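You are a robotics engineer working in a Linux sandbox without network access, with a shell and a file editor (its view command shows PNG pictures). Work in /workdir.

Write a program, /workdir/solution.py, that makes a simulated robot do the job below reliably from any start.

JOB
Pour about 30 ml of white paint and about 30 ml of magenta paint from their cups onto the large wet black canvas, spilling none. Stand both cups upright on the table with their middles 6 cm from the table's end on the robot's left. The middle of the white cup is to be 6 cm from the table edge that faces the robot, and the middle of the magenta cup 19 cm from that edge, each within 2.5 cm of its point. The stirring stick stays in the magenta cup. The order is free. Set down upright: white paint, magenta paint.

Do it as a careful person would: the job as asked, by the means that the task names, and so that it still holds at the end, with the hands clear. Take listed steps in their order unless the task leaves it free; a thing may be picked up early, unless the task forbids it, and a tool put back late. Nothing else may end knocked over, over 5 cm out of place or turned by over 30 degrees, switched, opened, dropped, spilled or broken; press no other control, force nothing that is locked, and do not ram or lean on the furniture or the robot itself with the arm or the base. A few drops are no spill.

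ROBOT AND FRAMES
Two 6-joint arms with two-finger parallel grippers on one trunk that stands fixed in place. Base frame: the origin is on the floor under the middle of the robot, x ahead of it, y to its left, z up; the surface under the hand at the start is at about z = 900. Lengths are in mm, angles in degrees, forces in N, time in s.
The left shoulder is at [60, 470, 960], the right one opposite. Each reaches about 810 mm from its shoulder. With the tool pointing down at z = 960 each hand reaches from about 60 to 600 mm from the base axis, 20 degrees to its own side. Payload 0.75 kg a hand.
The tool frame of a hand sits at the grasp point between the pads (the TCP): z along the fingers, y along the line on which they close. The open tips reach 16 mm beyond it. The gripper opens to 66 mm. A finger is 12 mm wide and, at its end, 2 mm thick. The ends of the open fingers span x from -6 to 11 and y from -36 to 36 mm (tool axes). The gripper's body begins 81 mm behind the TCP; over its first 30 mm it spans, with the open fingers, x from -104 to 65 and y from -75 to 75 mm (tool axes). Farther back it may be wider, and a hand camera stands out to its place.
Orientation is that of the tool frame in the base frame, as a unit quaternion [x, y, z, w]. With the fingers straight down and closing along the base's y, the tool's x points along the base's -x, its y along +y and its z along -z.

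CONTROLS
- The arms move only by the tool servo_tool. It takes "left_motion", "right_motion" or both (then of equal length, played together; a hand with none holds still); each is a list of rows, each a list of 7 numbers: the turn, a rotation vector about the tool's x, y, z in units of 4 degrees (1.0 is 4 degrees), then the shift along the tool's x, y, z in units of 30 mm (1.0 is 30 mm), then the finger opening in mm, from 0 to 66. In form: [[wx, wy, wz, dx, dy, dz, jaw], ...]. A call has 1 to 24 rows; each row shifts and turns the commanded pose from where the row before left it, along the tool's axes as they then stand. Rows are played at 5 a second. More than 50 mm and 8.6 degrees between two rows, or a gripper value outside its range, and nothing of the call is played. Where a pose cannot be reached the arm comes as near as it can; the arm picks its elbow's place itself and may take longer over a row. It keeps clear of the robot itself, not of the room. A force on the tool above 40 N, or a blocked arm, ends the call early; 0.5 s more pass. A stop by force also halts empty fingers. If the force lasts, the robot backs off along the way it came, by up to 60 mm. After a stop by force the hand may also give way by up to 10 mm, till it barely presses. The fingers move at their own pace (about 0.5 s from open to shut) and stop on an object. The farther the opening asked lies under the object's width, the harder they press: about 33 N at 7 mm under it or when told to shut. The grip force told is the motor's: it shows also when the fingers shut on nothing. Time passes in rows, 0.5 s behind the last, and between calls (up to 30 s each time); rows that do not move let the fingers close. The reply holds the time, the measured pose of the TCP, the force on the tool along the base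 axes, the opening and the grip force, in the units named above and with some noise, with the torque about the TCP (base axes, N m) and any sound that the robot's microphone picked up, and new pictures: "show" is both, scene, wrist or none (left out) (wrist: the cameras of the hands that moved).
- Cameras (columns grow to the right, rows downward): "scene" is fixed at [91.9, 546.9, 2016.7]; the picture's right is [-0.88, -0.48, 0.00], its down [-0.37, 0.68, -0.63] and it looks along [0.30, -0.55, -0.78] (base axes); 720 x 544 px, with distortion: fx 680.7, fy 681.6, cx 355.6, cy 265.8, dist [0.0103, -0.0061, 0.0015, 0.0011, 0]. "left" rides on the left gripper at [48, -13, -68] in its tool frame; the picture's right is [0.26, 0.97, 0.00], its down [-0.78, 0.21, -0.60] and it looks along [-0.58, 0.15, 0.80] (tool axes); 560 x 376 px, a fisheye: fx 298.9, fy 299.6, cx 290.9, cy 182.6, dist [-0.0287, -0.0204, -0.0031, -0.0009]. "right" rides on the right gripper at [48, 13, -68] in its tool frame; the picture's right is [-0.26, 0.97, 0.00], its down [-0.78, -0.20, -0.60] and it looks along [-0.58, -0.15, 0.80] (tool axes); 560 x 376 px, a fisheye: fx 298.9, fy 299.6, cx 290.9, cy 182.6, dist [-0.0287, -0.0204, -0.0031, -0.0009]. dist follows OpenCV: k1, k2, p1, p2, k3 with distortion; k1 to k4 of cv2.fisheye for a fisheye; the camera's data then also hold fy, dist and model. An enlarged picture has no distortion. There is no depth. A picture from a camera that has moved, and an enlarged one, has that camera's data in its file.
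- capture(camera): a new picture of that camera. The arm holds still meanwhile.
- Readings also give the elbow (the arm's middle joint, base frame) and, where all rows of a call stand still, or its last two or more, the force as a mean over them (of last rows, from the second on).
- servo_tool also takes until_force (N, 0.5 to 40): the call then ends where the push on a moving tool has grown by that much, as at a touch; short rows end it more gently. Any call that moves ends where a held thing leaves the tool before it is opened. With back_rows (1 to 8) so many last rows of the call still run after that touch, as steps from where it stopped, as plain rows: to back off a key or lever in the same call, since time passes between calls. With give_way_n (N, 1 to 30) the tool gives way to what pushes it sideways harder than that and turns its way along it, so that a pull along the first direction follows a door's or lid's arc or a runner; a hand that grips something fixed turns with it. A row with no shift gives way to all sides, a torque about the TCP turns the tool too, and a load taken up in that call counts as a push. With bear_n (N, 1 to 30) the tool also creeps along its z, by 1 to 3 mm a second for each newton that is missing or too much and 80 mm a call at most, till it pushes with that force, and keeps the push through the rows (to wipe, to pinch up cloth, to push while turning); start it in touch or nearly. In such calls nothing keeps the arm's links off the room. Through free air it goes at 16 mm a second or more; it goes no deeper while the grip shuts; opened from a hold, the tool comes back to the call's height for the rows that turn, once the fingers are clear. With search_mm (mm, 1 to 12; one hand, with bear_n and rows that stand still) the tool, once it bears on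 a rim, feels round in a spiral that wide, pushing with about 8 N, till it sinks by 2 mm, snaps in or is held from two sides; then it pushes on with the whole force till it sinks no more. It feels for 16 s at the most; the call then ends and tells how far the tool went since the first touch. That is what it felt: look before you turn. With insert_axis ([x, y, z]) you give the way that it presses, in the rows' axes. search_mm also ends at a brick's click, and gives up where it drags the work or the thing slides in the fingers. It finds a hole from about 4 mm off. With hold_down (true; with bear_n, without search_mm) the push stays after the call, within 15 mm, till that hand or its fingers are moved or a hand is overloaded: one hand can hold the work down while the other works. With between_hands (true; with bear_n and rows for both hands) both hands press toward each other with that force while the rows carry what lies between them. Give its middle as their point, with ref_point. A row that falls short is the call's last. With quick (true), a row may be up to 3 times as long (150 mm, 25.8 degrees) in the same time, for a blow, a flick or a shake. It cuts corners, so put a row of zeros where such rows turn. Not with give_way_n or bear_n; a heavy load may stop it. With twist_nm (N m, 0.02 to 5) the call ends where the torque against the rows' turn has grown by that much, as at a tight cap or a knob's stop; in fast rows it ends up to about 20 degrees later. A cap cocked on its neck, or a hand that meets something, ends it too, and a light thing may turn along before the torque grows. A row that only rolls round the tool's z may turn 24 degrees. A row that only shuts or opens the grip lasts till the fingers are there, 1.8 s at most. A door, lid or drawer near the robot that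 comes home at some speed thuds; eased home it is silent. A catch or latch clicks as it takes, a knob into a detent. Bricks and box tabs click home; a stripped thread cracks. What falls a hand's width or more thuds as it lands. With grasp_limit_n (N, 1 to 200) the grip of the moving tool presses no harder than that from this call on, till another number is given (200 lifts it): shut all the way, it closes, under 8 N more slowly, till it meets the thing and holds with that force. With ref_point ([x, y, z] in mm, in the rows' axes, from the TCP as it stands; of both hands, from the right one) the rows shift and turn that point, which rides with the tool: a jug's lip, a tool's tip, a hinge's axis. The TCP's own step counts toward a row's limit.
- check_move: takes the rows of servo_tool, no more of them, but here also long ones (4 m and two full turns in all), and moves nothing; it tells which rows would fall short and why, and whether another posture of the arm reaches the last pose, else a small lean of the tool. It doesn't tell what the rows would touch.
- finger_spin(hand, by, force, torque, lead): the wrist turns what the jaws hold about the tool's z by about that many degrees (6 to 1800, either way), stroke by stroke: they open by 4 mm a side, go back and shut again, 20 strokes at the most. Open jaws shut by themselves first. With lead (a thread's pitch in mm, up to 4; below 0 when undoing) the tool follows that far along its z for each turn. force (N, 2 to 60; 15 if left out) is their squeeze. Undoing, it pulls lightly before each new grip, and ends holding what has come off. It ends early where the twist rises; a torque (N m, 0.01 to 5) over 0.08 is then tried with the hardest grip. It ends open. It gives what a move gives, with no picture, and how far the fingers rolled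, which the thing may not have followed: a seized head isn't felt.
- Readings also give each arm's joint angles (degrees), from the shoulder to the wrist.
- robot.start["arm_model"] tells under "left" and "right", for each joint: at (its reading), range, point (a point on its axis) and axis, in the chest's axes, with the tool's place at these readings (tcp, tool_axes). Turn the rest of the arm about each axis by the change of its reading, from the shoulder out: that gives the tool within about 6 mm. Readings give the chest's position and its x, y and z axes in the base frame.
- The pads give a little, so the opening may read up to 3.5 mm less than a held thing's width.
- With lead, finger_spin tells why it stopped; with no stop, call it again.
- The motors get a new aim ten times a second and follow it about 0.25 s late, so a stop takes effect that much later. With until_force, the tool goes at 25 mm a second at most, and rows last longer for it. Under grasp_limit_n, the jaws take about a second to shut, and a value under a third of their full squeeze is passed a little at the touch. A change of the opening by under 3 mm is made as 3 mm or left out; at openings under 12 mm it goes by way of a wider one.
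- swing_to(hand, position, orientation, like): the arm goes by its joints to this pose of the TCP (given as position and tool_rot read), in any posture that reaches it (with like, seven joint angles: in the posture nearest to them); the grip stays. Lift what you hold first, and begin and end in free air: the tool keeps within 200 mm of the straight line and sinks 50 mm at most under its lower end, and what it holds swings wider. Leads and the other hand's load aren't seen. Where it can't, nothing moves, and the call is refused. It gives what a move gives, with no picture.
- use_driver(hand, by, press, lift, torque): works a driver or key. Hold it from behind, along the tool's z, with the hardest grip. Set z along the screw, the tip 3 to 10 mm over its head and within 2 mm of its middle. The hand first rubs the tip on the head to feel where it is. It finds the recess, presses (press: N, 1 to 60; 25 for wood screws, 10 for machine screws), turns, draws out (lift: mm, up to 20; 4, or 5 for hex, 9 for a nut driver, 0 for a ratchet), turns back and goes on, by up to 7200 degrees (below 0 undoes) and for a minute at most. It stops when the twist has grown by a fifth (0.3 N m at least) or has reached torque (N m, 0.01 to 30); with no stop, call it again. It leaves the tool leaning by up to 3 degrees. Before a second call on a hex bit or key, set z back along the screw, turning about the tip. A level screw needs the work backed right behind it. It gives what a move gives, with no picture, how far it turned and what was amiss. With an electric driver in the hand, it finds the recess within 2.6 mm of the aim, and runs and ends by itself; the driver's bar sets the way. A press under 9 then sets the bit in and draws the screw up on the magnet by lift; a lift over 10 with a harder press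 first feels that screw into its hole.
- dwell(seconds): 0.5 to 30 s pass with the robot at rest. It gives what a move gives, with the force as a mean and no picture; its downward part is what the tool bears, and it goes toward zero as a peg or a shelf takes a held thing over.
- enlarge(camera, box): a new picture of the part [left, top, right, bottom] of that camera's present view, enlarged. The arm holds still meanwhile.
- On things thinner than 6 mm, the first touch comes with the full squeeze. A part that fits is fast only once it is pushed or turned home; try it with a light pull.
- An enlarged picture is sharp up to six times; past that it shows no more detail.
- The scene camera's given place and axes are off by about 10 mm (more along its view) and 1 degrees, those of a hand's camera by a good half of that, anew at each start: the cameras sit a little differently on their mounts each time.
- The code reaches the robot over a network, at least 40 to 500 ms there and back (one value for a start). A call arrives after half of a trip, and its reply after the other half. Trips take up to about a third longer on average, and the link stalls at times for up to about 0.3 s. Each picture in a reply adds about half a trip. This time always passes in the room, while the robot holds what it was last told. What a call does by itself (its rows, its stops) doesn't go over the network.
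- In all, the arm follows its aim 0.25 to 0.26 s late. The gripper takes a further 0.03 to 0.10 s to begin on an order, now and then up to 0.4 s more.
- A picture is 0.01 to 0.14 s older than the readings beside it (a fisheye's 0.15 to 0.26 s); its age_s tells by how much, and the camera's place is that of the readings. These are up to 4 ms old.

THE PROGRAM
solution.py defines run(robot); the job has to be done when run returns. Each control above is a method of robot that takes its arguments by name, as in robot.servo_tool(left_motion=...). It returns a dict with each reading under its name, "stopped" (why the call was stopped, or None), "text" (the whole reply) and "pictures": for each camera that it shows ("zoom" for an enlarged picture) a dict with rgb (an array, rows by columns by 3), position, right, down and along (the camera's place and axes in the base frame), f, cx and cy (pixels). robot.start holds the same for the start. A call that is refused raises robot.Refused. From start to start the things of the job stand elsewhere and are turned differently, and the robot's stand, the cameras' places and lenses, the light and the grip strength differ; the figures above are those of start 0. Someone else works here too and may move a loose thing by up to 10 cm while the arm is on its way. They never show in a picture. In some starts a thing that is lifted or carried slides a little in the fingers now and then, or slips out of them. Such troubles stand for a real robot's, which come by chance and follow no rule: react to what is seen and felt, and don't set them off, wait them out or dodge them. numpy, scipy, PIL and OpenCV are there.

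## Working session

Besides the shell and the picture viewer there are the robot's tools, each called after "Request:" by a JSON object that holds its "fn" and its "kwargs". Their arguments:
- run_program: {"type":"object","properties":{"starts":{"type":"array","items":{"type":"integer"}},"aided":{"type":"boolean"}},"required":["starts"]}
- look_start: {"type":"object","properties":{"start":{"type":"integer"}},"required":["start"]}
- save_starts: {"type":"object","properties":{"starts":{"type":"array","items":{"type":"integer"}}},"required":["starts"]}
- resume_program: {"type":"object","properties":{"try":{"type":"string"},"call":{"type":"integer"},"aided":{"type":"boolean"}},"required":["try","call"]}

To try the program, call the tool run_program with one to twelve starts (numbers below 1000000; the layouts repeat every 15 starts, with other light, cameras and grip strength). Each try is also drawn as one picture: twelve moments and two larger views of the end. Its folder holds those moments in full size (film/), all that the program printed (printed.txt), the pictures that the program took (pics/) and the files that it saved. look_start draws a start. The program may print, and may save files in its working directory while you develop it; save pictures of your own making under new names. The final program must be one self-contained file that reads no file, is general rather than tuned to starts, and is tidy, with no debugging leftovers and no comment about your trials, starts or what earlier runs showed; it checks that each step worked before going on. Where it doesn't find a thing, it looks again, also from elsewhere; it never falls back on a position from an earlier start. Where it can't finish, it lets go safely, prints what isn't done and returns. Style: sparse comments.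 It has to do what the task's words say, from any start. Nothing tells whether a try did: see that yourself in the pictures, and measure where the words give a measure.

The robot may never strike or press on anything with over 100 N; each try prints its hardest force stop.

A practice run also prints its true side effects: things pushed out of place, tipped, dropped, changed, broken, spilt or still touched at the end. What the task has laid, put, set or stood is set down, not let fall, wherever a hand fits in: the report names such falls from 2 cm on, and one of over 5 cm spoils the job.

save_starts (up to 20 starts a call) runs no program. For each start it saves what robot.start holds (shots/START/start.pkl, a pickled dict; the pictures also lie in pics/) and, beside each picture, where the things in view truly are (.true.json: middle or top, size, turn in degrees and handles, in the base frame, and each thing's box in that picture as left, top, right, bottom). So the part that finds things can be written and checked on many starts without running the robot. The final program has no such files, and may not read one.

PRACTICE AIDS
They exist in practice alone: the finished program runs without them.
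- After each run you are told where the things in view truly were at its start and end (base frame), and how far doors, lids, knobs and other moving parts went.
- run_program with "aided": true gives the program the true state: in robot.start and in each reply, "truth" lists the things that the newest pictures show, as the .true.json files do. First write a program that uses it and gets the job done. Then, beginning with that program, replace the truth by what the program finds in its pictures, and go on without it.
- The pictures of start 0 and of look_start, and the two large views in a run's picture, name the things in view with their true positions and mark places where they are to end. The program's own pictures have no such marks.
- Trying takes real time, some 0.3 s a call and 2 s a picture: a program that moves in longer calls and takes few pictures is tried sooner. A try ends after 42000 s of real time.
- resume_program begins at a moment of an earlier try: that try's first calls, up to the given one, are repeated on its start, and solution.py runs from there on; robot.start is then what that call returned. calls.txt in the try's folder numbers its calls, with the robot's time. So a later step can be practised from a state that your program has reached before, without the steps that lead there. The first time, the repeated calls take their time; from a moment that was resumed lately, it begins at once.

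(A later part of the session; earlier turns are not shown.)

View /tmp/a.png

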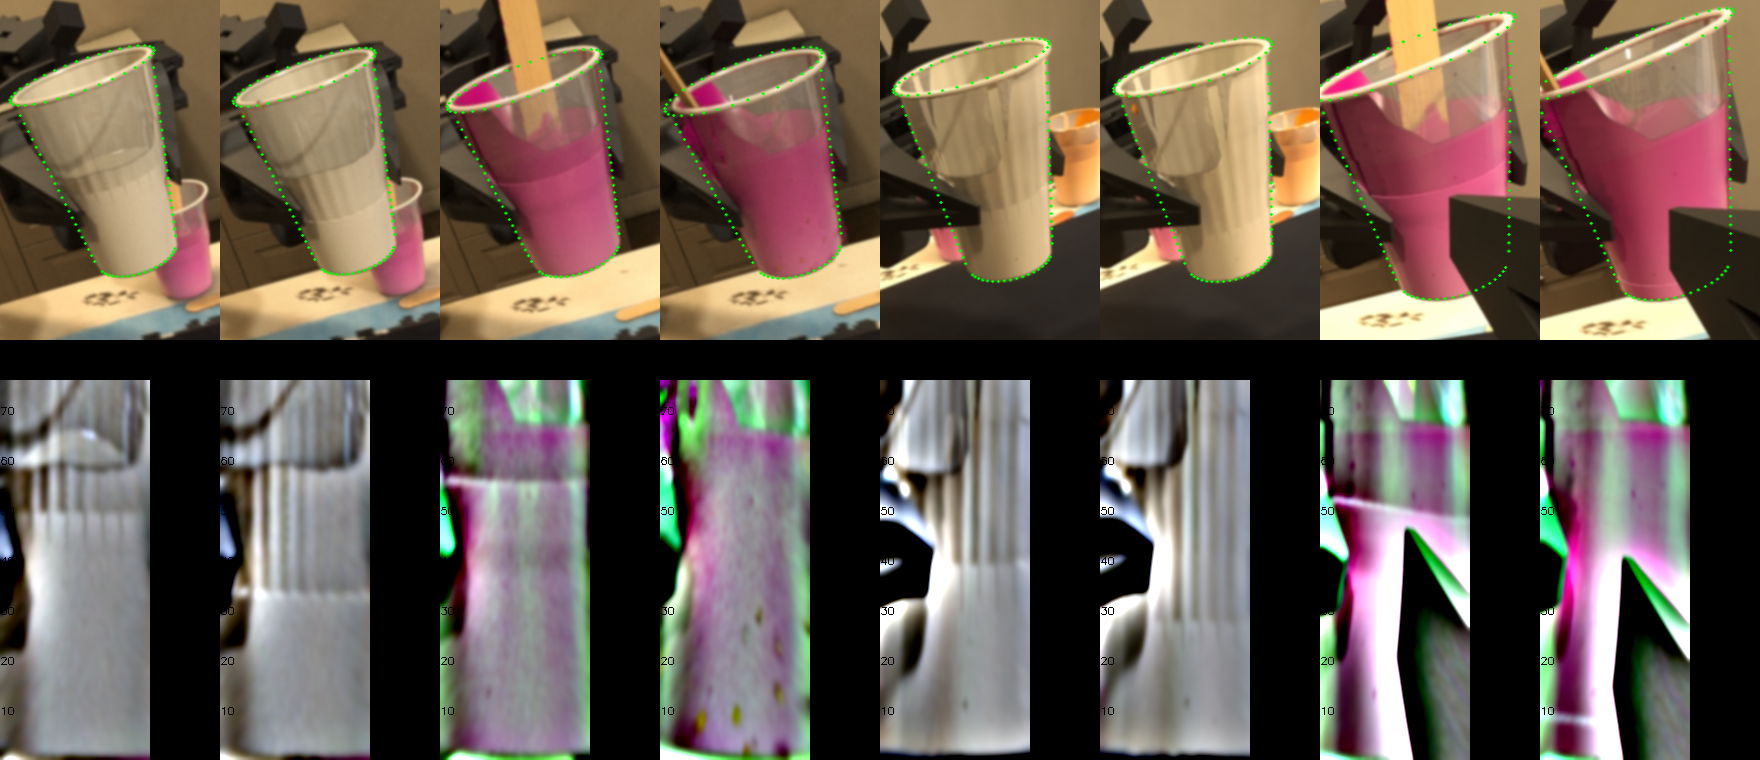

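```bash
cd /workdir/dev && wc -l src/* && cat src/a_core* && cat mk.sh ed.py
```

```text
  204 src/a_core.py
  105 src/b_scene.py
  168 src/c_hand.py
  114 src/d_cups.py
  103 src/e_plan.py
  374 src/f_job.py
   70 src/z_debug.py
 1138 total
"""Pours 30 ml of white and of magenta paint on the canvas and stands the cups at the table's left end.

The left hand carries the cups; the right hand's camera watches the paint land. Lengths are in mm.
"""
import copy
import itertools
from collections import namedtuple

import cv2
import numpy as np
from scipy.optimize import brentq, least_squares
from scipy.spatial.transform import Rotation

UP = np.array([0.0, 0.0, 1.0])
TABLE_Z, TABLE_THICK = 900.0, 37.0
CANVAS_SIZE, CANVAS_Z, CANVAS_THICK = np.array([610.0, 466.0]), 950.0, 20.0

# Radii of the foot, the wall's top and the rim; height; top of what stands in it.
Shape = namedtuple("Shape", "foot top rim height tall")
SHAPES = {"white": Shape(21.7, 32.5, 33.7, 96.0, 96.0),
          "magenta": Shape(23.7, 35.4, 36.7, 94.0, 145.0),
          "other": Shape(23.0, 34.0, 35.0, 96.0, 145.0)}
# The same cups as their edges show in a whole fisheye picture.
LOOKS = {"white": Shape(21.2, 33.8, 35.2, 97.9, 0),
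         "magenta": Shape(21.9, 36.8, 36.6, 98.1, 0),
         "other": Shape(21.6, 35.5, 36.0, 98.0, 0)}
# From the table's near left corner.
GOALS = {"white": np.array([60.0, -60.0, 0.0]), "magenta": np.array([190.0, -60.0, 0.0])}
AMOUNT_ML = 30.0


class Trouble(Exception):
    pass


# ---------------------------------------------------------------- geometry

def turn(axis, degrees=1.0):
    return Rotation.from_rotvec(np.radians(degrees) * np.asarray(axis, float)).as_matrix()


def turn_vector(rotation):
    return np.degrees(Rotation.from_matrix(rotation).as_rotvec())


def level_way(degrees):
    a = np.radians(degrees)
    return np.stack([np.cos(a), np.sin(a), np.zeros_like(a)], axis=-1)


def bearing(vector):
    return np.degrees(np.arctan2(vector[..., 1], vector[..., 0]))


def at_height(xy, z):
    return np.array([xy[0], xy[1], z], float)


def apart(a, b):
    return np.linalg.norm((np.asarray(a) - b)[..., :2], axis=-1)


def lattice(*ranges):
    return np.stack(np.meshgrid(*ranges, indexing="ij"), axis=-1).reshape(-1, len(ranges)).astype(float)


def spread(half, step):
    return np.arange(-half, half + step / 2, step)


# An outline is a pair of arrays: points and their tangents.

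def segment(a, b, n):
    a, b = np.asarray(a, float)[..., None, :], np.asarray(b, float)[..., None, :]
    points = a + (b - a) * np.linspace(0, 1, n)[:, None]
    return points, np.broadcast_to((b - a) / np.linalg.norm(b - a, axis=-1, keepdims=True), points.shape)


def arc(centre, radius, degrees):
    out = level_way(degrees)
    points = centre[..., None, :] + radius * out
    return points, np.broadcast_to(np.cross(UP, out), points.shape)


def joined(*outlines):
    return tuple(np.concatenate(part, axis=-2) for part in zip(*outlines))


def placed(outline, rotation, position):
    return outline[0] @ rotation.T + np.asarray(position)[..., None, :], outline[1] @ rotation.T


# ---------------------------------------------------------------- pictures

class View:
    """A picture with its camera and its edges."""

    def __init__(self, picture):
        self.eye = np.array(picture["position"], float)
        self.axes = Rotation.from_matrix([picture["right"], picture["down"], picture["along"]]).as_matrix()
        self.focal = np.array([picture["f"], picture.get("fy") or picture["f"]])
        self.centre = np.array([picture["cx"], picture["cy"]])
        self.fisheye = picture.get("model") == "fisheye"
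        self.dist = np.zeros(5) if picture.get("dist") is None else np.array(picture["dist"], float)
        self.rgb = cv2.GaussianBlur(np.asarray(picture["rgb"], np.float32), (0, 0), 1.0)
        self.colour = self.rgb / max(float(np.percentile(self.rgb.mean(axis=2), 95)), 1.0)
        log = np.log(self.colour + 0.15)
        self.gx, self.gy = cv2.Scharr(log, -1, 1, 0) / 32, cv2.Scharr(log, -1, 0, 1) / 32
        self.usable = np.zeros(self.rgb.shape[:2], np.float32)
        self.usable[3:-3, 3:-3] = 1

    def moved(self, rotation=np.eye(3), about=0.0, shift=0.0):
        other = copy.copy(self)
        other.eye = about + rotation @ (self.eye - about) + shift
        other.axes = self.axes @ rotation.T
        return other

    def blurred(self, pixels):
        other = copy.copy(self)
        other.gx, other.gy = (cv2.GaussianBlur(g, (0, 0), pixels) * pixels for g in (self.gx, self.gy))
        return other

    def project(self, points):
        c = (np.asarray(points, float) - self.eye) @ self.axes.T
        d = self.dist
        if self.fisheye:
            r = np.hypot(c[..., 0], c[..., 1]) + 1e-9
            t = np.minimum(np.arctan2(r, c[..., 2]), 1.3)
            t2 = t * t
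            xy = c[..., :2] * (t * (1 + t2 * (d[0] + t2 * (d[1] + t2 * (d[2] + t2 * d[3])))) / r)[..., None]
        else:
            x, y = (np.clip(c[..., i] / np.maximum(c[..., 2], 1), -1.5, 1.5) for i in (0, 1))
            r2 = x * x + y * y
            k = 1 + r2 * (d[0] + r2 * (d[1] + r2 * d[4]))
            xy = np.stack([x * k + 2 * d[2] * x * y + d[3] * (r2 + 2 * x * x),
                           y * k + 2 * d[3] * x * y + d[2] * (r2 + 2 * y * y)], axis=-1)
        return xy * self.focal + self.centre

    def trace(self, outline):
        """Pixels of an outline, and unit normals that point to its left."""
        uv = self.project(outline[0])
        t = self.project(outline[0] + 0.2 * outline[1]) - uv
        t /= np.linalg.norm(t, axis=-1, keepdims=True) + 1e-12
        return uv, np.stack([t[..., 1], -t[..., 0]], axis=-1)

    @staticmethod
    def sample(image, uv):
        n = uv.size // 2
        maps = np.zeros((-(-n // 1024) * 1024, 2), np.float32)
        maps[:n] = uv.reshape(-1, 2)
        got = cv2.remap(image, maps.reshape(-1, 1024, 2), None, cv2.INTER_LINEAR)
        return got.reshape(len(maps), -1)[:n].reshape(uv.shape[:-1] + image.shape[2:])

    def from_above(self, image, middle, half, step):
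        """The level plane through a point as a map indexed by x and y, and the places of its cells."""
        cells = spread(half, step)
        places = (middle + lattice(cells, cells, [0])).reshape(len(cells), len(cells), 3)
        return self.sample(image, self.project(places)), places

    def edge(self, uv, normal, sign):
        """Strength of an edge across the normal; with a sign, only of one that brightens that way."""
        gx, gy = self.sample(self.gx, uv), self.sample(self.gy, uv)
        nx, ny = normal[..., :1], normal[..., 1:]
        across, along = gx * nx + gy * ny, gx * ny - gy * nx
        strength = sign * across.mean(axis=-1) if sign else np.sqrt((across ** 2).mean(axis=-1))
        return np.maximum(strength - np.sqrt((along ** 2).mean(axis=-1)), 0) * self.sample(self.usable, uv)

    def match(self, outline, sign=0, faint=0.03, least_seen=0.7):
        """How much of an outline lies on edges, from 0 to 1."""
        uv, normal = self.trace(outline)
        strength = self.edge(uv, normal, sign)
        seen = self.sample(self.usable, uv).mean(axis=-1)
        return (strength / (strength + faint)).mean(axis=-1) / np.maximum(seen, least_seen)

    def snap(self, outline, reach, sign):
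        """The nearest strong edge to each point of an outline: pixel, normal and weight."""
        uv, normal = self.trace(outline)
        steps = spread(reach, 0.25)
        e = self.edge(uv[:, None] + steps[:, None] * normal[:, None], normal[:, None], sign)
        peak = np.zeros_like(e)
        peak[:, 1:-1] = np.where((e[:, 1:-1] >= e[:, :-2]) & (e[:, 1:-1] > e[:, 2:]), e[:, 1:-1], 0)
        peak /= peak + 0.02
        k = np.argmax(peak * np.exp(-0.7 * (steps / reach) ** 2), axis=1)
        return uv + steps[k, None] * normal, normal, peak[np.arange(len(k)), k]


def align(model, start, scatter, reaches, mean=0.0):
    """Fits parameters, known to about scatter, so that each (view, outline, sign) of model(p) lies on edges."""
    p = np.array(start, float)
    for reach in reaches:
        marks = [view.snap(outline, reach, sign) for view, outline, sign in model(p)]
        soft = max(1.0, reach / 3)

        def misses(q):
            return np.concatenate([((view.project(outline[0]) - uv) * normal).sum(axis=1)
                                   for (view, outline, _), (uv, normal, _) in zip(model(q), marks)])

        for _ in range(2):
            weights = np.concatenate([m[2] for m in marks]) / np.sqrt(soft ** 2 + misses(p) ** 2) / 2
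            p = least_squares(lambda q: np.r_[misses(q) * weights, (q - mean) / scatter],
                              p, method="lm", max_nfev=4 * (len(p) + 1)).x
    return p


#!/bin/bash
cd /workdir/dev/src; cat a_core.py b_scene.py c_hand.py d_cups.py e_plan.py f_job.py ${1:+z_debug.py} > /workdir/solution.py; python -m py_compile /workdir/solution.py && wc -l /workdir/solution.py; rm -rf /workdir/__pycache__
def sub(p,a,b,n=1):
    p='/workdir/dev/src/'+p+'.py';s=open(p).read();assert s.count(a)>=1,(p,a);open(p,'w').write(s.replace(a,b) if n==0 else s.replace(a,b,n))
def between(p,a,b,new):
    p='/workdir/dev/src/'+p+'.py';s=open(p).read();i=s.index(a);j=s.index(b,i) if b else len(s);open(p,'w').write(s[:i]+new+s[j:])
```

```bash
cd /workdir/dev && cat src/f_job*
```

```text
# ---------------------------------------------------------------- watching the paint

def volume(shape, level):
    """The ml in an upright cup."""
    z = np.linspace(1.5, level, 100)
    return np.mean(np.pi * (wall_radius(shape, z) - 0.5) ** 2) * np.ptp(z) / 1000


def capacity(shape, tilt):
    """The ml that a cup keeps at this tilt."""
    z = np.linspace(1.5, shape.height, 200)
    r = wall_radius(shape, z) - 0.5
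    x = np.clip((r[-1] - (shape.height - z) / np.tan(np.radians(tilt))) / r, -1, 1)
    return np.mean(r * r * (np.arccos(x) - x * np.sqrt(1 - x * x))) * np.ptp(z) / 1000


def brim_tilt(shape, ml):
    return brentq(lambda tilt: capacity(shape, tilt) - np.clip(ml, 2, 200), 5, 89.9)


def face_cup(sight, error, foot, shape, search):
    """The error of a hand whose camera looks at a cup, searched for so many mm, or None."""
    view = sight(error)
    shifts = lattice(spread(search, search / 20), spread(search, search / 20), spread(search, search / 5)) @ view.axes
    blur = view.focal[0] / np.linalg.norm(foot - view.eye) * search / 30
    score = view.blurred(blur).match(placed(cup_outline(view.eye, foot, shape), np.eye(3), -shifts), 0, 0.06)

    def model(e):
        return [(sight(e), cup_outline(sight(e).eye, foot, shape), 0)]

    def quality(e):
        return sight(e).match(cup_outline(sight(e).eye, foot, shape))

    best = max((align(model, error + np.r_[0, 0, 0, shift], np.array([3.5, 3.5, 3.5, 15, 15, 15]),
                      [4 * blur, 3 * blur, 2 * blur, 3, 3], error)
                for shift in itertools.islice(peaks(shifts, score, 0, search / 5), 5)), key=quality, default=error)
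    return best if quality(best) > 0.35 else None


def paint_level(view, foot, name):
    """The height at which the paint meets the cup's near wall, or None."""
    return None


def face_canvas(view, wrist, canvas):
    """The right hand's error, as the canvas's edges show it, or None."""
    outline = canvas.silhouette(view.eye)
    errors = lattice(spread(5, 5), spread(6, 3), spread(6, 3), [0], [0], [0])
    shifts, coarse = lattice(spread(48, 6), spread(48, 6), spread(15, 15)), view.blurred(3.0)
    shown = view.sample(view.usable, view.project(outline[0])) > 0
    part = tuple(half[shown][::2] for half in outline)
    scores = np.array([coarse.moved(turn(e[:3]), wrist).match(placed(part, np.eye(3), -shifts), -1, 0.15)
                       for e in errors])
    i, j = np.unravel_index(scores.argmax(), scores.shape)
    error = align(lambda e: [(view.moved(turn(e[:3]), wrist, e[3:]), outline, -1)], errors[i] + [0, 0, 0, *shifts[j]],
                  np.array([4, 4, 4, 20, 20, 8]), [10, 6, 4, 3])
    return error if view.moved(turn(error[:3]), wrist, error[3:]).match(part, -1, 0.06) > 0.3 else None


class Watch:
    """The right hand's camera on the cup, and on the spot where its paint is to land."""
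    HALF, STEP = 110.0, 1.25
    POSTS = [(88, 140, 1135), (64, 140, 1135), (88, 125, 1170), (106, 165, 1135)]

    def __init__(self, hand, name, spot):
        self.hand, self.name, self.spot = hand, name, spot
        self.before, self.latest = None, None

    def view(self, picture):
        error = self.hand.error
        return View(picture).moved(turn(error[:3]), wrist_of(self.hand.read), error[3:])

    def take_post(self, canvas):
        """Sets the hand where its camera sees the spot free of glare."""
        hand, tried = self.hand, []

        def go(heading, back, z):
            pose = Pose(at_height(self.spot + [15, 0, 0] - back * level_way(heading), z), facing(heading, -4))
            hand.move(backed(pose, 0, 20), rest=1)
            hand.settle(pose, 12)

        for post in self.POSTS:
            go(*post)
            error = face_canvas(View(hand.picture()), wrist_of(hand.read), canvas)
            if error is not None:
                hand.error = error
                go(*post)
            paint, places, bright = self.chart()
            tried.append((np.mean(paint[apart(places, self.spot) < 45] > 0.25 * bright) + 0.005 * (error is None), post))
            if tried[-1][0] < 0.002:
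                return
        go(*min(tried)[1])
        self.chart()

    def chart(self):
        view = self.latest = self.view(self.hand.picture())
        chart, places = view.from_above(view.rgb, self.spot, self.HALF, self.STEP)
        paint = chart.min(axis=2) if self.name == "white" else chart[..., 0] - chart[..., 1]
        return paint, places, np.percentile(view.rgb.max(axis=2), 98)

    def puddle(self):
        """The area of the paint that has landed since the first call."""
        paint, places, bright = self.chart()
        if self.before is None:
            self.before = cv2.dilate(paint, np.ones((3, 3)))
        fresh = cv2.morphologyEx((paint - self.before > 0.25 * bright).astype(np.uint8), cv2.MORPH_OPEN, np.ones((3, 3)))
        count, labels = cv2.connectedComponents(fresh)
        blobs = [places[labels == k] for k in range(1, count)]
        return max((len(blob) for blob in blobs if apart(blob.mean(axis=0), self.spot) < 60), default=0) * self.STEP ** 2

    def contents(self, foot, axis):
        """The ml in the held cup, or None."""
        shape, half = SHAPES[self.name], 115
        middle = self.latest.project(foot + shape.height / 2 * UP)
        left, top = np.clip(middle - half, 0, np.array(self.latest.usable.shape[::-1]) - 2 * half).astype(int).tolist()
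        reply = self.hand.robot.enlarge(camera=self.hand.side, box=[left, top, left + 2 * half, top + 2 * half])
        view = face_cup(self.view(reply["pictures"]["zoom"]), foot, shape)
        level = view and paint_level(view, foot, self.name)
        return level and volume(shape, level - wall_radius(shape, level) * axis @ level_way(bearing(view.eye - foot)))


# ---------------------------------------------------------------- the job

# Where the left hand looks from: offset from the table's corner, heading and pitch.
LOOKOUTS = [((100, 220, 260), -80, 17), ((250, 250, 170), -80, 15), ((150, 250, 190), -90, 12),
            ((220, 170, 270), -85, 25), ((130, 110, 290), -80, 30)]
GRIP_N = 4.0
# Thick paint runs only once the cup is about this many degrees past the brim.
RUN_LAG = 3.0
Grasp = namedtuple("Grasp", "name foot heading pitch height upward width")


class Job:
    def __init__(self, robot):
        self.robot = robot
        self.left, self.right = Hand(robot, "left"), Hand(robot, "right")
        self.bench, self.grasp, self.among_cups = None, None, False
        self.poured = dict.fromkeys(GOALS, 0.0)

    def scene(self):
        return read_scene(self.robot.capture(camera="scene")["pictures"]["scene"])

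    def rest(self, hand):
        side = np.sign(hand.shoulder[1])
        hand.move(Pose(np.array([400.0, 420.0 * side, 1180.0]), facing(-80 * side, 70)), mm=40, degrees=8)

    def begin(self):
        found = self.scene()
        for hand in (self.left, self.right):
            self.rest(hand)
            found = found or self.scene()
        if not found:
            raise Trouble("the table and the canvas were not found")
        self.bench = Bench(self.left, *found)

    def survey(self):
        """Finds the table's corner and the cups, from further places where need be."""
        left, bench = self.left, self.bench
        bench.cups = {}
        for offset, heading, pitch in LOOKOUTS:
            pose = Pose(bench.corner + offset, facing(heading, pitch))
            left.move(pose, mm=40, degrees=8, rest=1)
            left.settle(pose, 25)
            sight = left.look()
            error = find_table_end(sight, bench.corner)
            if error is None:
                continue
            cups = spot_cups(sight(error), bench.corner)
            left.error, cups, shows = fit_cups(sight, [error], left.error, left.doubt, bench.corner, cups, 40)
            bench.cups.update({name: foot for name, foot in cups.items() if shows[name] > 0.43})
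            if all(name in bench.cups for name in GOALS):
                return

    def look_closely(self, name):
        left, bench, sight = self.left, self.bench, self.left.look()
        near = {other: foot for other, foot in bench.cups.items() if other in GOALS and apart(foot, bench.cups[name]) < 170}
        guesses = [left.error, *guess_errors(sight, left.error, bench.corner, near, name)]
        error, cups, shows = fit_cups(sight, guesses, left.error, left.doubt, bench.corner, near, 6)
        if shows[name] < 0.36 or shows["table"] < 0.2 or paint_in(sight(error), cups[name]) != name:
            raise Trouble(f"the {name} cup is not where it was")
        left.error, left.doubt, bench.cups[name] = error, np.array([2, 2, 2, 8, 8, 5]), cups[name]

    def pick(self, name, heading, pitch):
        left, cups = self.left, self.bench.cups

        def grasp():
            return holding(cups[name], heading, pitch)

        left.move(backed(self.bench.entry(grasp()), 20, 30))
        self.among_cups = True
        left.move(backed(grasp(), 135, 25), rest=1)
        left.settle(backed(grasp(), 135, 25), 12)
        self.look_closely(name)
        for _ in range(4):
            left.nudge(backed(grasp(), 72), mm=20, rest=2)
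            self.look_closely(name)
            if abs((grasp().position - left.pose.position) @ grasp().axes[:, 1]) < 8:
                break
        for back in (48, 28, 0):
            left.nudge(backed(grasp(), back), mm=10, rest=1)
        left.grip(0, grasp_limit_n=GRIP_N)
        height = left.pose.position[2] - TABLE_Z
        if abs(left.width + 2 - 2 * wall_radius(SHAPES[name], height)) > 5:
            raise Trouble(f"the fingers missed the {name} cup")
        self.grasp = Grasp(name, cups[name], heading, pitch, height, left.pose.axes.T @ UP, left.width)
        left.steer(backed(left.aim, 0, 100), mm=12)
        self.check_grip()
        left.move(overhead(grasp()), mm=20)
        self.check_grip()

    def holds(self):
        return self.grasp is not None and self.left.width > self.grasp.width - 12

    def check_grip(self):
        if not self.holds():
            raise Trouble("the cup has left the fingers")

    def held_height(self):
        """How high the fingers are on the cup, which gets wider as it slides down."""
        shape = SHAPES[self.grasp.name]
        slid = (self.left.width - self.grasp.width) / 2 * shape.height / (shape.top - shape.foot)
        return self.grasp.height + np.clip(slid - 1, 0, 30)

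    def cup_axis(self):
        return self.left.pose.axes @ self.grasp.upward

    def tilt(self):
        return np.degrees(np.arccos(min(self.cup_axis()[2], 1)))

    def tip_by(self, degrees_more, **how):
        self.left.steer(tipped(self.left.aim, bearing(self.cup_axis()), degrees_more), **how)
        self.check_grip()

    def show(self, watch, plan):
        """Holds the cup upright before the right hand's camera. Gives the ml in it, or None."""
        left = self.left
        if self.tilt() > 20:
            self.tip_by(30 - self.tilt(), degrees=4, rest=8)
            left.nudge(backed(plan.shown, 0, 10), mm=15, degrees=3, rest=1)
        else:
            left.move(backed(plan.shown, 0, 15), mm=15, rest=1)
        left.settle(plan.shown, 15)
        left.nudge(plan.shown, 0.7, rest=6)
        self.check_grip()
        return watch.contents(left.pose.position - self.held_height() * UP, self.cup_axis())

    def tip(self, plan, tilt):
        """Brings the cup's lip over the spot, and up to a tilt at which nothing runs yet."""
        pose = tipped(plan.pose, plan.toward, min(40, tilt - 4))
        self.left.nudge(backed(pose, 0, 25), mm=15, degrees=3, rest=1)
        self.left.settle(pose, 10)
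        self.tip_by(tilt - self.tilt() - 1, degrees=2, rest=3)

    def tip_slowly(self, tilt):
        for _ in range(8):
            if self.tilt() < tilt - 0.3:
                self.tip_by(min(tilt - self.tilt(), 4), degrees=0.2, rest=2)

    def find_onset(self, watch, last):
        """Tilts by degrees till paint lands. Gives the tilt at which it began to run, or None."""
        watch.puddle()
        for _ in range(45):
            self.tip_by(1, rest=7)
            area = watch.puddle()
            if area > 40:
                return self.tilt() - min(area / 900, 1.2)
            if self.tilt() > last:
                break
        return None

    def pour(self, name):
        left, bench, shape = self.left, self.bench, SHAPES[name]
        found = self.scene()
        if found:
            found[1].middle += bench.corner - found[0]
            if apart(found[1].middle, bench.canvas.middle) > 30:
                bench.canvas = found[1]
        plan = bench.plan_pouring(name, self.grasp.pitch)
        watch = Watch(self.right, name, plan.spot)
        watch.take_post(bench.canvas)
        left.move(overhead(plan.shown), mm=20, degrees=3)
        full = self.show(watch, plan)
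        brim = full and brim_tilt(shape, full)
        self.tip(plan, brim - 3 if full else 47)
        onset = self.find_onset(watch, brim + 8 if full else 74)
        bench.puddles.append(plan.spot)
        ml = full or capacity(shape, (onset or 74) - RUN_LAG)
        goal = self.tilt()
        if onset:
            goal = onset + brim_tilt(shape, ml - (AMOUNT_ML - 1 - self.poured[name])) - brim_tilt(shape, ml)
        self.poured[name] = AMOUNT_ML
        self.tip_slowly(goal)
        left.steer(left.aim, rest=23)
        watch.puddle()
        self.show(watch, plan)
        watch.puddle()

    def put(self, back_home):
        """Stands the held cup as near its goal as there is room, or else where it was."""
        left, grasp = self.left, self.grasp
        if self.tilt() > 20:
            left.steer(tipped(backed(left.aim, 0, 50), bearing(self.cup_axis()), -self.tilt()), degrees=4, rest=5)
        place = None if back_home else self.bench.place_for(grasp.name, grasp.pitch)
        foot, heading = place or (grasp.foot, grasp.heading)
        pose = holding(foot, heading, grasp.pitch, self.held_height())
        left.move(overhead(left.pose), mm=20)
        left.move(overhead(pose), mm=20, degrees=3)
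        left.move(backed(pose, 0, 60), mm=15, rest=1)
        self.check_grip()
        pose = holding(foot, heading, grasp.pitch, self.held_height())
        for up in (30, 10, -2, -2, -2, -2):
            if left.pose.position[2] > pose.position[2] + max(up, 1):
                left.nudge(backed(pose, 0, up), mm=6, rest=1)
        if left.pose.position[2] > pose.position[2] + 12 or apart(left.pose.position, pose.position) > 25:
            raise Trouble(f"the {grasp.name} cup did not come down on the table")
        self.bench.cups[grasp.name] = foot

    def free_hand(self):
        """Sets down what the left hand holds and draws the hand back. False if it can't."""
        left = self.left
        for attempt in range(4):
            if not self.among_cups:
                break
            try:
                if self.holds():
                    self.put(attempt > 1)
                self.grasp = None
                left.grip(OPEN)
                left.steer(backed(left.aim, 50), mm=10)
                left.move(backed(self.bench.entry(left.pose), 0, 30), mm=25)
                self.among_cups = False
            except Trouble as trouble:
                print(trouble)
        return not self.among_cups

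    def unfinished(self, within):
        notes = {}
        for name in GOALS:
            foot = self.bench.cups.get(name) if self.bench else None
            if self.poured[name] < AMOUNT_ML - 7:
                notes[name] = f"only {self.poured[name]:.0f} ml of the {name} paint are poured"
            elif foot is None or apart(foot, self.bench.goal(name)) > within:
                notes[name] = f"the {name} cup is not seen to stand at its place"
        return notes

    def serve(self):
        """Takes up one cup that needs it, and pours from it if that is due. False if there is none."""
        if self.bench is None:
            self.begin()
        self.survey()
        for name in self.unfinished(15):
            way = name in self.bench.cups and self.bench.way_in(name, self.bench.cups[name])
            if way:
                self.pick(name, *way)
                if self.poured[name] < AMOUNT_ML - 7 and way[1] < 25:
                    self.pour(name)
                return True
        return False


def run(robot):
    job = Job(robot)
    for _ in range(8):
        try:
            if not job.serve():
                job.rest(job.right)
                break
        except Trouble as trouble:
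            print(trouble)
        if not job.free_hand():
            print("Not done: the left hand could not be freed")
            break
    for note in job.unfinished(25).values():
        print("Not done:", note)
```

```bash
cd /workdir/dev && cat src/b_scene.py src/c_hand.py
```

```text
# ---------------------------------------------------------------- table and canvas

def table_edges(eye, corner, length=450.0):
    """The table's left end and its near edge, each with the underside's edge if that shows."""
    sides = [([length, 0, 0], [8, 0, 0], 40, eye[1] > corner[1]), ([0, -6, 0], [0, -125, 0], 24, eye[0] < corner[0])]
    edges = []
    for a, b, n, side_shows in sides:
        top = segment(a, b, n)
        edges.append(joined(top, placed(top, np.eye(3), -TABLE_THICK * UP)) if side_shows else top)
    return edges


def guess_corner(view):
    """Where the table's two edges meet in the scene picture, and their turn."""
    coarse = view.blurred(2.0)
    best = (-1.0, None)
    for x, y in lattice(np.arange(200, 451, 50), np.arange(75, 426, 50)):
        places = lattice(x + spread(24, 6), y + spread(24, 6), [TABLE_Z])
        for yaw in (-2, 0, 2):
            score = np.prod([coarse.match(placed(edge, turn(UP, yaw), places), 1, 0.15)
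                             for edge in table_edges(view.eye, (x, y), 700)], axis=0)
            if score.max() > best[0]:
                best = (score.max(), (places[score.argmax()], yaw))
    return best[1]


class Canvas:
    """The canvas's top. Its near end sags where its feet stand off the table."""

    def __init__(self, x, y, yaw, sag=0.0, lean=0.0):
        self.middle = np.array([x, y, CANVAS_Z - np.radians(sag) * CANVAS_SIZE[0] / 2])
        self.axes = turn([lean, -sag, 0]) @ turn(UP, yaw)

    def margin(self, points):
        flat = (np.asarray(points)[..., :2] - self.middle[:2]) @ self.axes[:2, :2]
        return (CANVAS_SIZE / 2 - np.abs(flat)).min(axis=-1)

    def height(self, point):
        return self.middle[2] - (point - self.middle)[:2] @ self.axes[:2, 2]

    def silhouette(self, eye):
        corners = np.array([[1, 1], [-1, 1], [-1, -1], [1, -1], [1, 1]]) * CANVAS_SIZE / 2
        eye = (eye - self.middle) @ self.axes
        sides = []
        for a, b in zip(corners, corners[1:]):
            out = (a + b) / 2
            z = -CANVAS_THICK if eye[:2] @ out > out @ out else 0.0
            sides.append(segment(at_height(a + 0.04 * (b - a), z), at_height(b + 0.04 * (a - b), z), 40))
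        return placed(joined(*sides), self.axes, self.middle)


def guess_canvas(view, corner):
    """Where a dark rectangle of the canvas's size lies on the bright table."""
    step, band = 6.0, 40.0
    dark = (view.colour.mean(axis=2) < 0.3).astype(np.float32) - 0.5
    chart, places = view.from_above(dark * view.usable, at_height(corner + [350, -480, 0], CANVAS_Z - 10), 780, step)
    cells = spread(420, step)
    around = lattice(cells, cells)
    best = (-np.inf, None)
    for yaw in np.arange(-45, 135, 3):
        margin = Canvas(0, 0, yaw).margin(around).reshape(len(cells), -1)
        pattern = np.select([margin > band, margin > 0, margin > -band], [0.3, 1.0, -1.0]).astype(np.float32)
        score = cv2.matchTemplate(chart, pattern, cv2.TM_CCORR)
        i, j = np.array(np.unravel_index(score.argmax(), score.shape)) + len(cells) // 2
        if score.max() > best[0]:
            best = (score.max(), np.array([*places[i, j, :2], yaw]))
    return best[1]


def read_scene(picture):
    """The table's near left corner and the canvas, or None."""
    view = View(picture)
    corner, yaw = guess_corner(view)
    view = view.moved(turn(UP, -yaw), corner)
    edges = table_edges(view.eye, corner, 1100) + [segment([0, -750, 0], [0, -1350, 0], 30)]
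    edges = [placed(edge, np.eye(3), corner) for edge in edges]

    def camera(p):
        return view.moved(turn(p[:3]), corner, p[3:6])

    def table(p):
        return [(camera(p), edge, 1) for edge in edges]

    def both(p):
        return table(p) + [(camera(p), Canvas(*p[6:]).silhouette(view.eye), -1)]

    scatter = np.array([1, 1, 1.5, 15, 15, 15, 50, 50, 10, 0.7, 0.7])
    square = align(table, np.zeros(6), scatter[:6], [6, 4, 2])
    coarse = camera(square).blurred(1.5)
    guess = guess_canvas(coarse, corner)
    shifts = lattice(spread(36, 3), spread(36, 3), [0])
    fits = []
    for sag in (0.0, 3.3):
        tries = [(turned, coarse.match(placed(Canvas(*guess + [0, 0, turned], sag).silhouette(view.eye),
                                              np.eye(3), shifts), -1, 0.1)) for turned in spread(4, 1)]
        turned, score = max(tries, key=lambda t: t[1].max())
        canvas = [*guess + shifts[score.argmax()] + [0, 0, turned], sag, 0]
        fits.append(align(both, [*square, *canvas], scatter, [6, 4, 3, 2], np.r_[np.zeros(6), canvas]))
    scores = [[seen.match(outline, sign, 0.06) for seen, outline, sign in both(p)] for p in fits]
    best = np.argmax([score[-1] for score in scores])
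    if min(scores[best][:2]) < 0.25 or scores[best][-1] < 0.3:
        return None
    return corner, Canvas(*fits[best][6:])


# ---------------------------------------------------------------- hands

Pose = namedtuple("Pose", "position axes")
OPEN, WRIST = 66.0, 200.0
# How far the loaded hand may hang below its aim.
SAG = 42.0
# One open finger in tool axes: edges that its camera sees, and what it hides.
FINGER_EDGES = [((6.4, 33, 16), (-0.3, 33, 16), 8), ((-3, 33.3, 12.7), (-24.4, 38.9, -47.3), 25),
                ((7.9, 36.1, 14.4), (17.3, 55.2, -31.2), 25), ((9, 33.6, 10.4), (17.4, 38.2, -34.1), 14),
                ((3.9, 36.1, -13.3), (9.1, 38.6, -38.9), 10)]
FINGER_SHADE = np.array([(-1.8, 33, 16), (7.9, 33, 16), (7.6, 35.4, 16), (18.4, 57.4, -36.4), (30, 62, -45),
                         (30, 70, -70), (-60, 60, -70), (-40, 39, -62), (-25.6, 39.2, -50.6)])


def facing(heading, pitch):
    """Tool axes for fingers that point that way and close level, the camera on top."""
    return turn(UP, heading) @ turn([0, 1, 0], pitch) @ np.array([[0, 0, 1], [0, -1, 0], [1, 0, 0]])


def wrist_of(pose):
    return pose.position - WRIST * pose.axes[:, 2]


def backed(pose, back, up=0.0):
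    return Pose(pose.position - back * pose.axes[:, 2] + up * UP, pose.axes)


def tipped(pose, toward, degrees):
    return Pose(pose.position, turn(np.cross(UP, level_way(toward)), degrees) @ pose.axes)


def bent(pose, error):
    """A pose turned about its wrist and shifted: the way a hand truly lies off its readings."""
    axes = turn(error[:3]) @ pose.axes
    return Pose(wrist_of(pose) + error[3:6] + WRIST * axes[:, 2], axes)


class Hand:
    """An arm. Its moves take true poses; read and aim are in the motors' terms."""

    def __init__(self, robot, side):
        self.robot, self.side = robot, side
        self.model = robot.start["arm_model"][side]
        self.chest = np.array(robot.start["chest position"], float)
        self.shoulder, elbow, wrist = self.chest + np.array(self.model["point"])[[1, 3, 5]]
        self.span = np.linalg.norm(elbow - self.shoulder) + np.linalg.norm(wrist - elbow) - 6
        self.error, self.doubt = np.zeros(6), np.array([3.5, 3.5, 3.5, 20, 20, 7])
        self.jaw, self.snaps = OPEN, []
        self.take(robot.start)
        self.aim = self.read

    def take(self, reply):
        self.read = Pose(np.array(reply[self.side + "_position"], float),
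                         Rotation.from_quat(reply[self.side + "_tool_rot"]).as_matrix())
        self.width, self.joints = reply[self.side + "_width"], np.array(reply[self.side + "_joint angles"], float)

    @property
    def pose(self):
        return bent(self.read, self.error)

    def joints_for(self, pose, joints):
        """Joint angles near the given ones that reach a pose with room to spare, or None."""
        goal = bent(pose, -self.error)
        at, limits, points, axes = (np.array(self.model[k], float) for k in ("at", "range", "point", "axis"))
        spare = np.where(np.ptp(limits, axis=1) > 0, 6.0, 0.0)
        for _ in range(25):
            turns = Rotation.from_rotvec(axes * np.radians(joints - at)[:, None]).as_matrix()
            rotation, shift, hinges = np.eye(3), self.chest, []
            for point, axis, step in zip(points, axes, turns):
                hinges.append((rotation @ point + shift, rotation @ axis))
                rotation, shift = rotation @ step, shift + rotation @ (point - step @ point)
            tcp, (pivots, ways) = rotation @ self.model["tcp"] + shift, np.array(hinges).transpose(1, 0, 2)
            twist = turn_vector(goal.axes @ np.array(self.model["tool_axes"]) @ rotation.T)
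            miss = np.r_[goal.position - tcp, WRIST * np.radians(twist)]
            if np.linalg.norm(miss) < 1:
                return joints
            slope = np.c_[np.cross(ways, tcp - pivots), WRIST * ways]
            step = np.degrees(np.linalg.solve(slope @ slope.T + 100 * np.eye(len(joints)), slope @ miss))
            joints = np.clip(joints + step / max(1, np.abs(step).max() / 25), limits[:, 0] + spare, limits[:, 1] - spare)
        return None

    def overreach(self, pose):
        """How far a pose has to come in, at its height, for the elbow to stay bent."""
        wrist = wrist_of(pose)
        return apart(wrist, self.shoulder) - np.sqrt(max(self.span ** 2 - (wrist - self.shoulder)[2] ** 2, 0))

    def reaches(self, poses):
        joints = self.joints
        for pose in poses:
            if self.overreach(bent(backed(pose, 0, SAG), -self.error)) > 0:
                return False
            joints = self.joints_for(pose, joints)
            if joints is None or abs(joints[5]) < 14:
                return False
        return True

    def steer(self, goal, mm=30.0, degrees=6.0, rest=0, **options):
        """Takes the aim straight to a goal, by so much a row, and rests there for some rows."""
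        inward = level_way(bearing(self.shoulder - wrist_of(goal)))
        goal = Pose(goal.position + max(self.overreach(goal), 0) * inward, goal.axes)
        start, twist = self.aim, turn_vector(self.aim.axes.T @ goal.axes)
        way = goal.position - start.position
        n = int(max(1, np.ceil(np.linalg.norm(way) / mm), np.ceil(np.linalg.norm(twist) / degrees)))
        rows = [[*twist / n / 4, *way @ start.axes @ turn(twist, k / n) / n / 30, self.jaw] for k in range(n)]
        rows = np.array(rows + [[0] * 6 + [self.jaw]] * rest, float)
        for part in np.array_split(rows, -(-len(rows) // 24)):
            reply = self.robot.servo_tool(**{self.side + "_motion": part.tolist()}, **options)
            self.take(reply)
            if reply["stopped"]:
                self.aim = self.read
                raise Trouble(f"the {self.side} hand was stopped: {reply['stopped']}")
        # Where the arm falls short of a row, the robot goes on from where it got to.
        lag = self.read.position - goal.position
        fell_short = (apart(lag, 0) > 35 or not -SAG - 30 < lag[2] < 25
                      or np.linalg.norm(turn_vector(self.read.axes @ goal.axes.T)) > 10)
        self.aim = self.read if fell_short else goal

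    def move(self, pose, **how):
        self.steer(bent(pose, -self.error), **how)

    def nudge(self, pose, gain=1.0, **how):
        """Moves the aim by what separates the hand from a pose, which makes up for the joints' lag."""
        now = self.pose
        self.steer(Pose(self.aim.position + gain * (pose.position - now.position),
                        turn(turn_vector(pose.axes @ now.axes.T), gain) @ self.aim.axes), **how)

    def settle(self, pose, within):
        for _ in range(4):
            if np.linalg.norm(self.pose.position - pose.position) < within:
                break
            self.nudge(pose, 0.8, mm=12, degrees=3, rest=1)

    def grip(self, jaw, **options):
        self.jaw = jaw
        self.steer(self.aim, rest=7, **options)

    def camera_mount(self, picture):
        """How the camera sits off its given place, in tool axes, as its pictures of the open fingers show."""
        self.snaps = self.snaps[-11:] + [picture["rgb"]]
        view = View(dict(picture, rgb=np.mean(self.snaps, axis=0)))
        view = view.moved(self.read.axes.T, self.read.position, -self.read.position)
        fingers = joined(*(segment(np.multiply(a, [1, side, 1]), np.multiply(b, [1, side, 1]), n)
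                           for a, b, n in FINGER_EDGES for side in (1, -1)))
        shifts = lattice(spread(12, 1.5), spread(9, 1.5), spread(15, 1.5))
        shift = shifts[view.blurred(1.5).match(placed(fingers, np.eye(3), -shifts)).argmax()]
        return align(lambda p: [(view.moved(turn(p[:3]), view.eye, p[3:]), fingers, 0)],
                     [0, 0, 0, *shift], np.array([0.5, 0.5, 0.5, 5, 5, 5]), [8, 5, 3])

    def picture(self):
        return self.robot.capture(camera=self.side)["pictures"][self.side]

    def look(self):
        picture = self.picture()
        return self.sight(picture, self.camera_mount(picture))

    def sight(self, picture, mount=np.zeros(6)):
        """What the open hand sees in a picture, as a function of its error."""
        view, (tcp, axes) = View(picture), self.read
        view = view.moved(turn(axes @ mount[:3]), view.eye, axes @ mount[3:])
        for side in (1, -1):
            shade = segment(FINGER_SHADE, np.roll(FINGER_SHADE, -1, axis=0), 8)[0].reshape(-1, 3) * [1, side, 1]
            pixels = view.project(tcp + shade @ axes.T).astype(np.int32)
            cv2.fillPoly(view.usable, [pixels], 0)
            cv2.polylines(view.usable, [pixels], True, 0, 9)
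        wrist = wrist_of(self.read)
        return lambda error: view.moved(turn(error[:3]), wrist, error[3:6])
```

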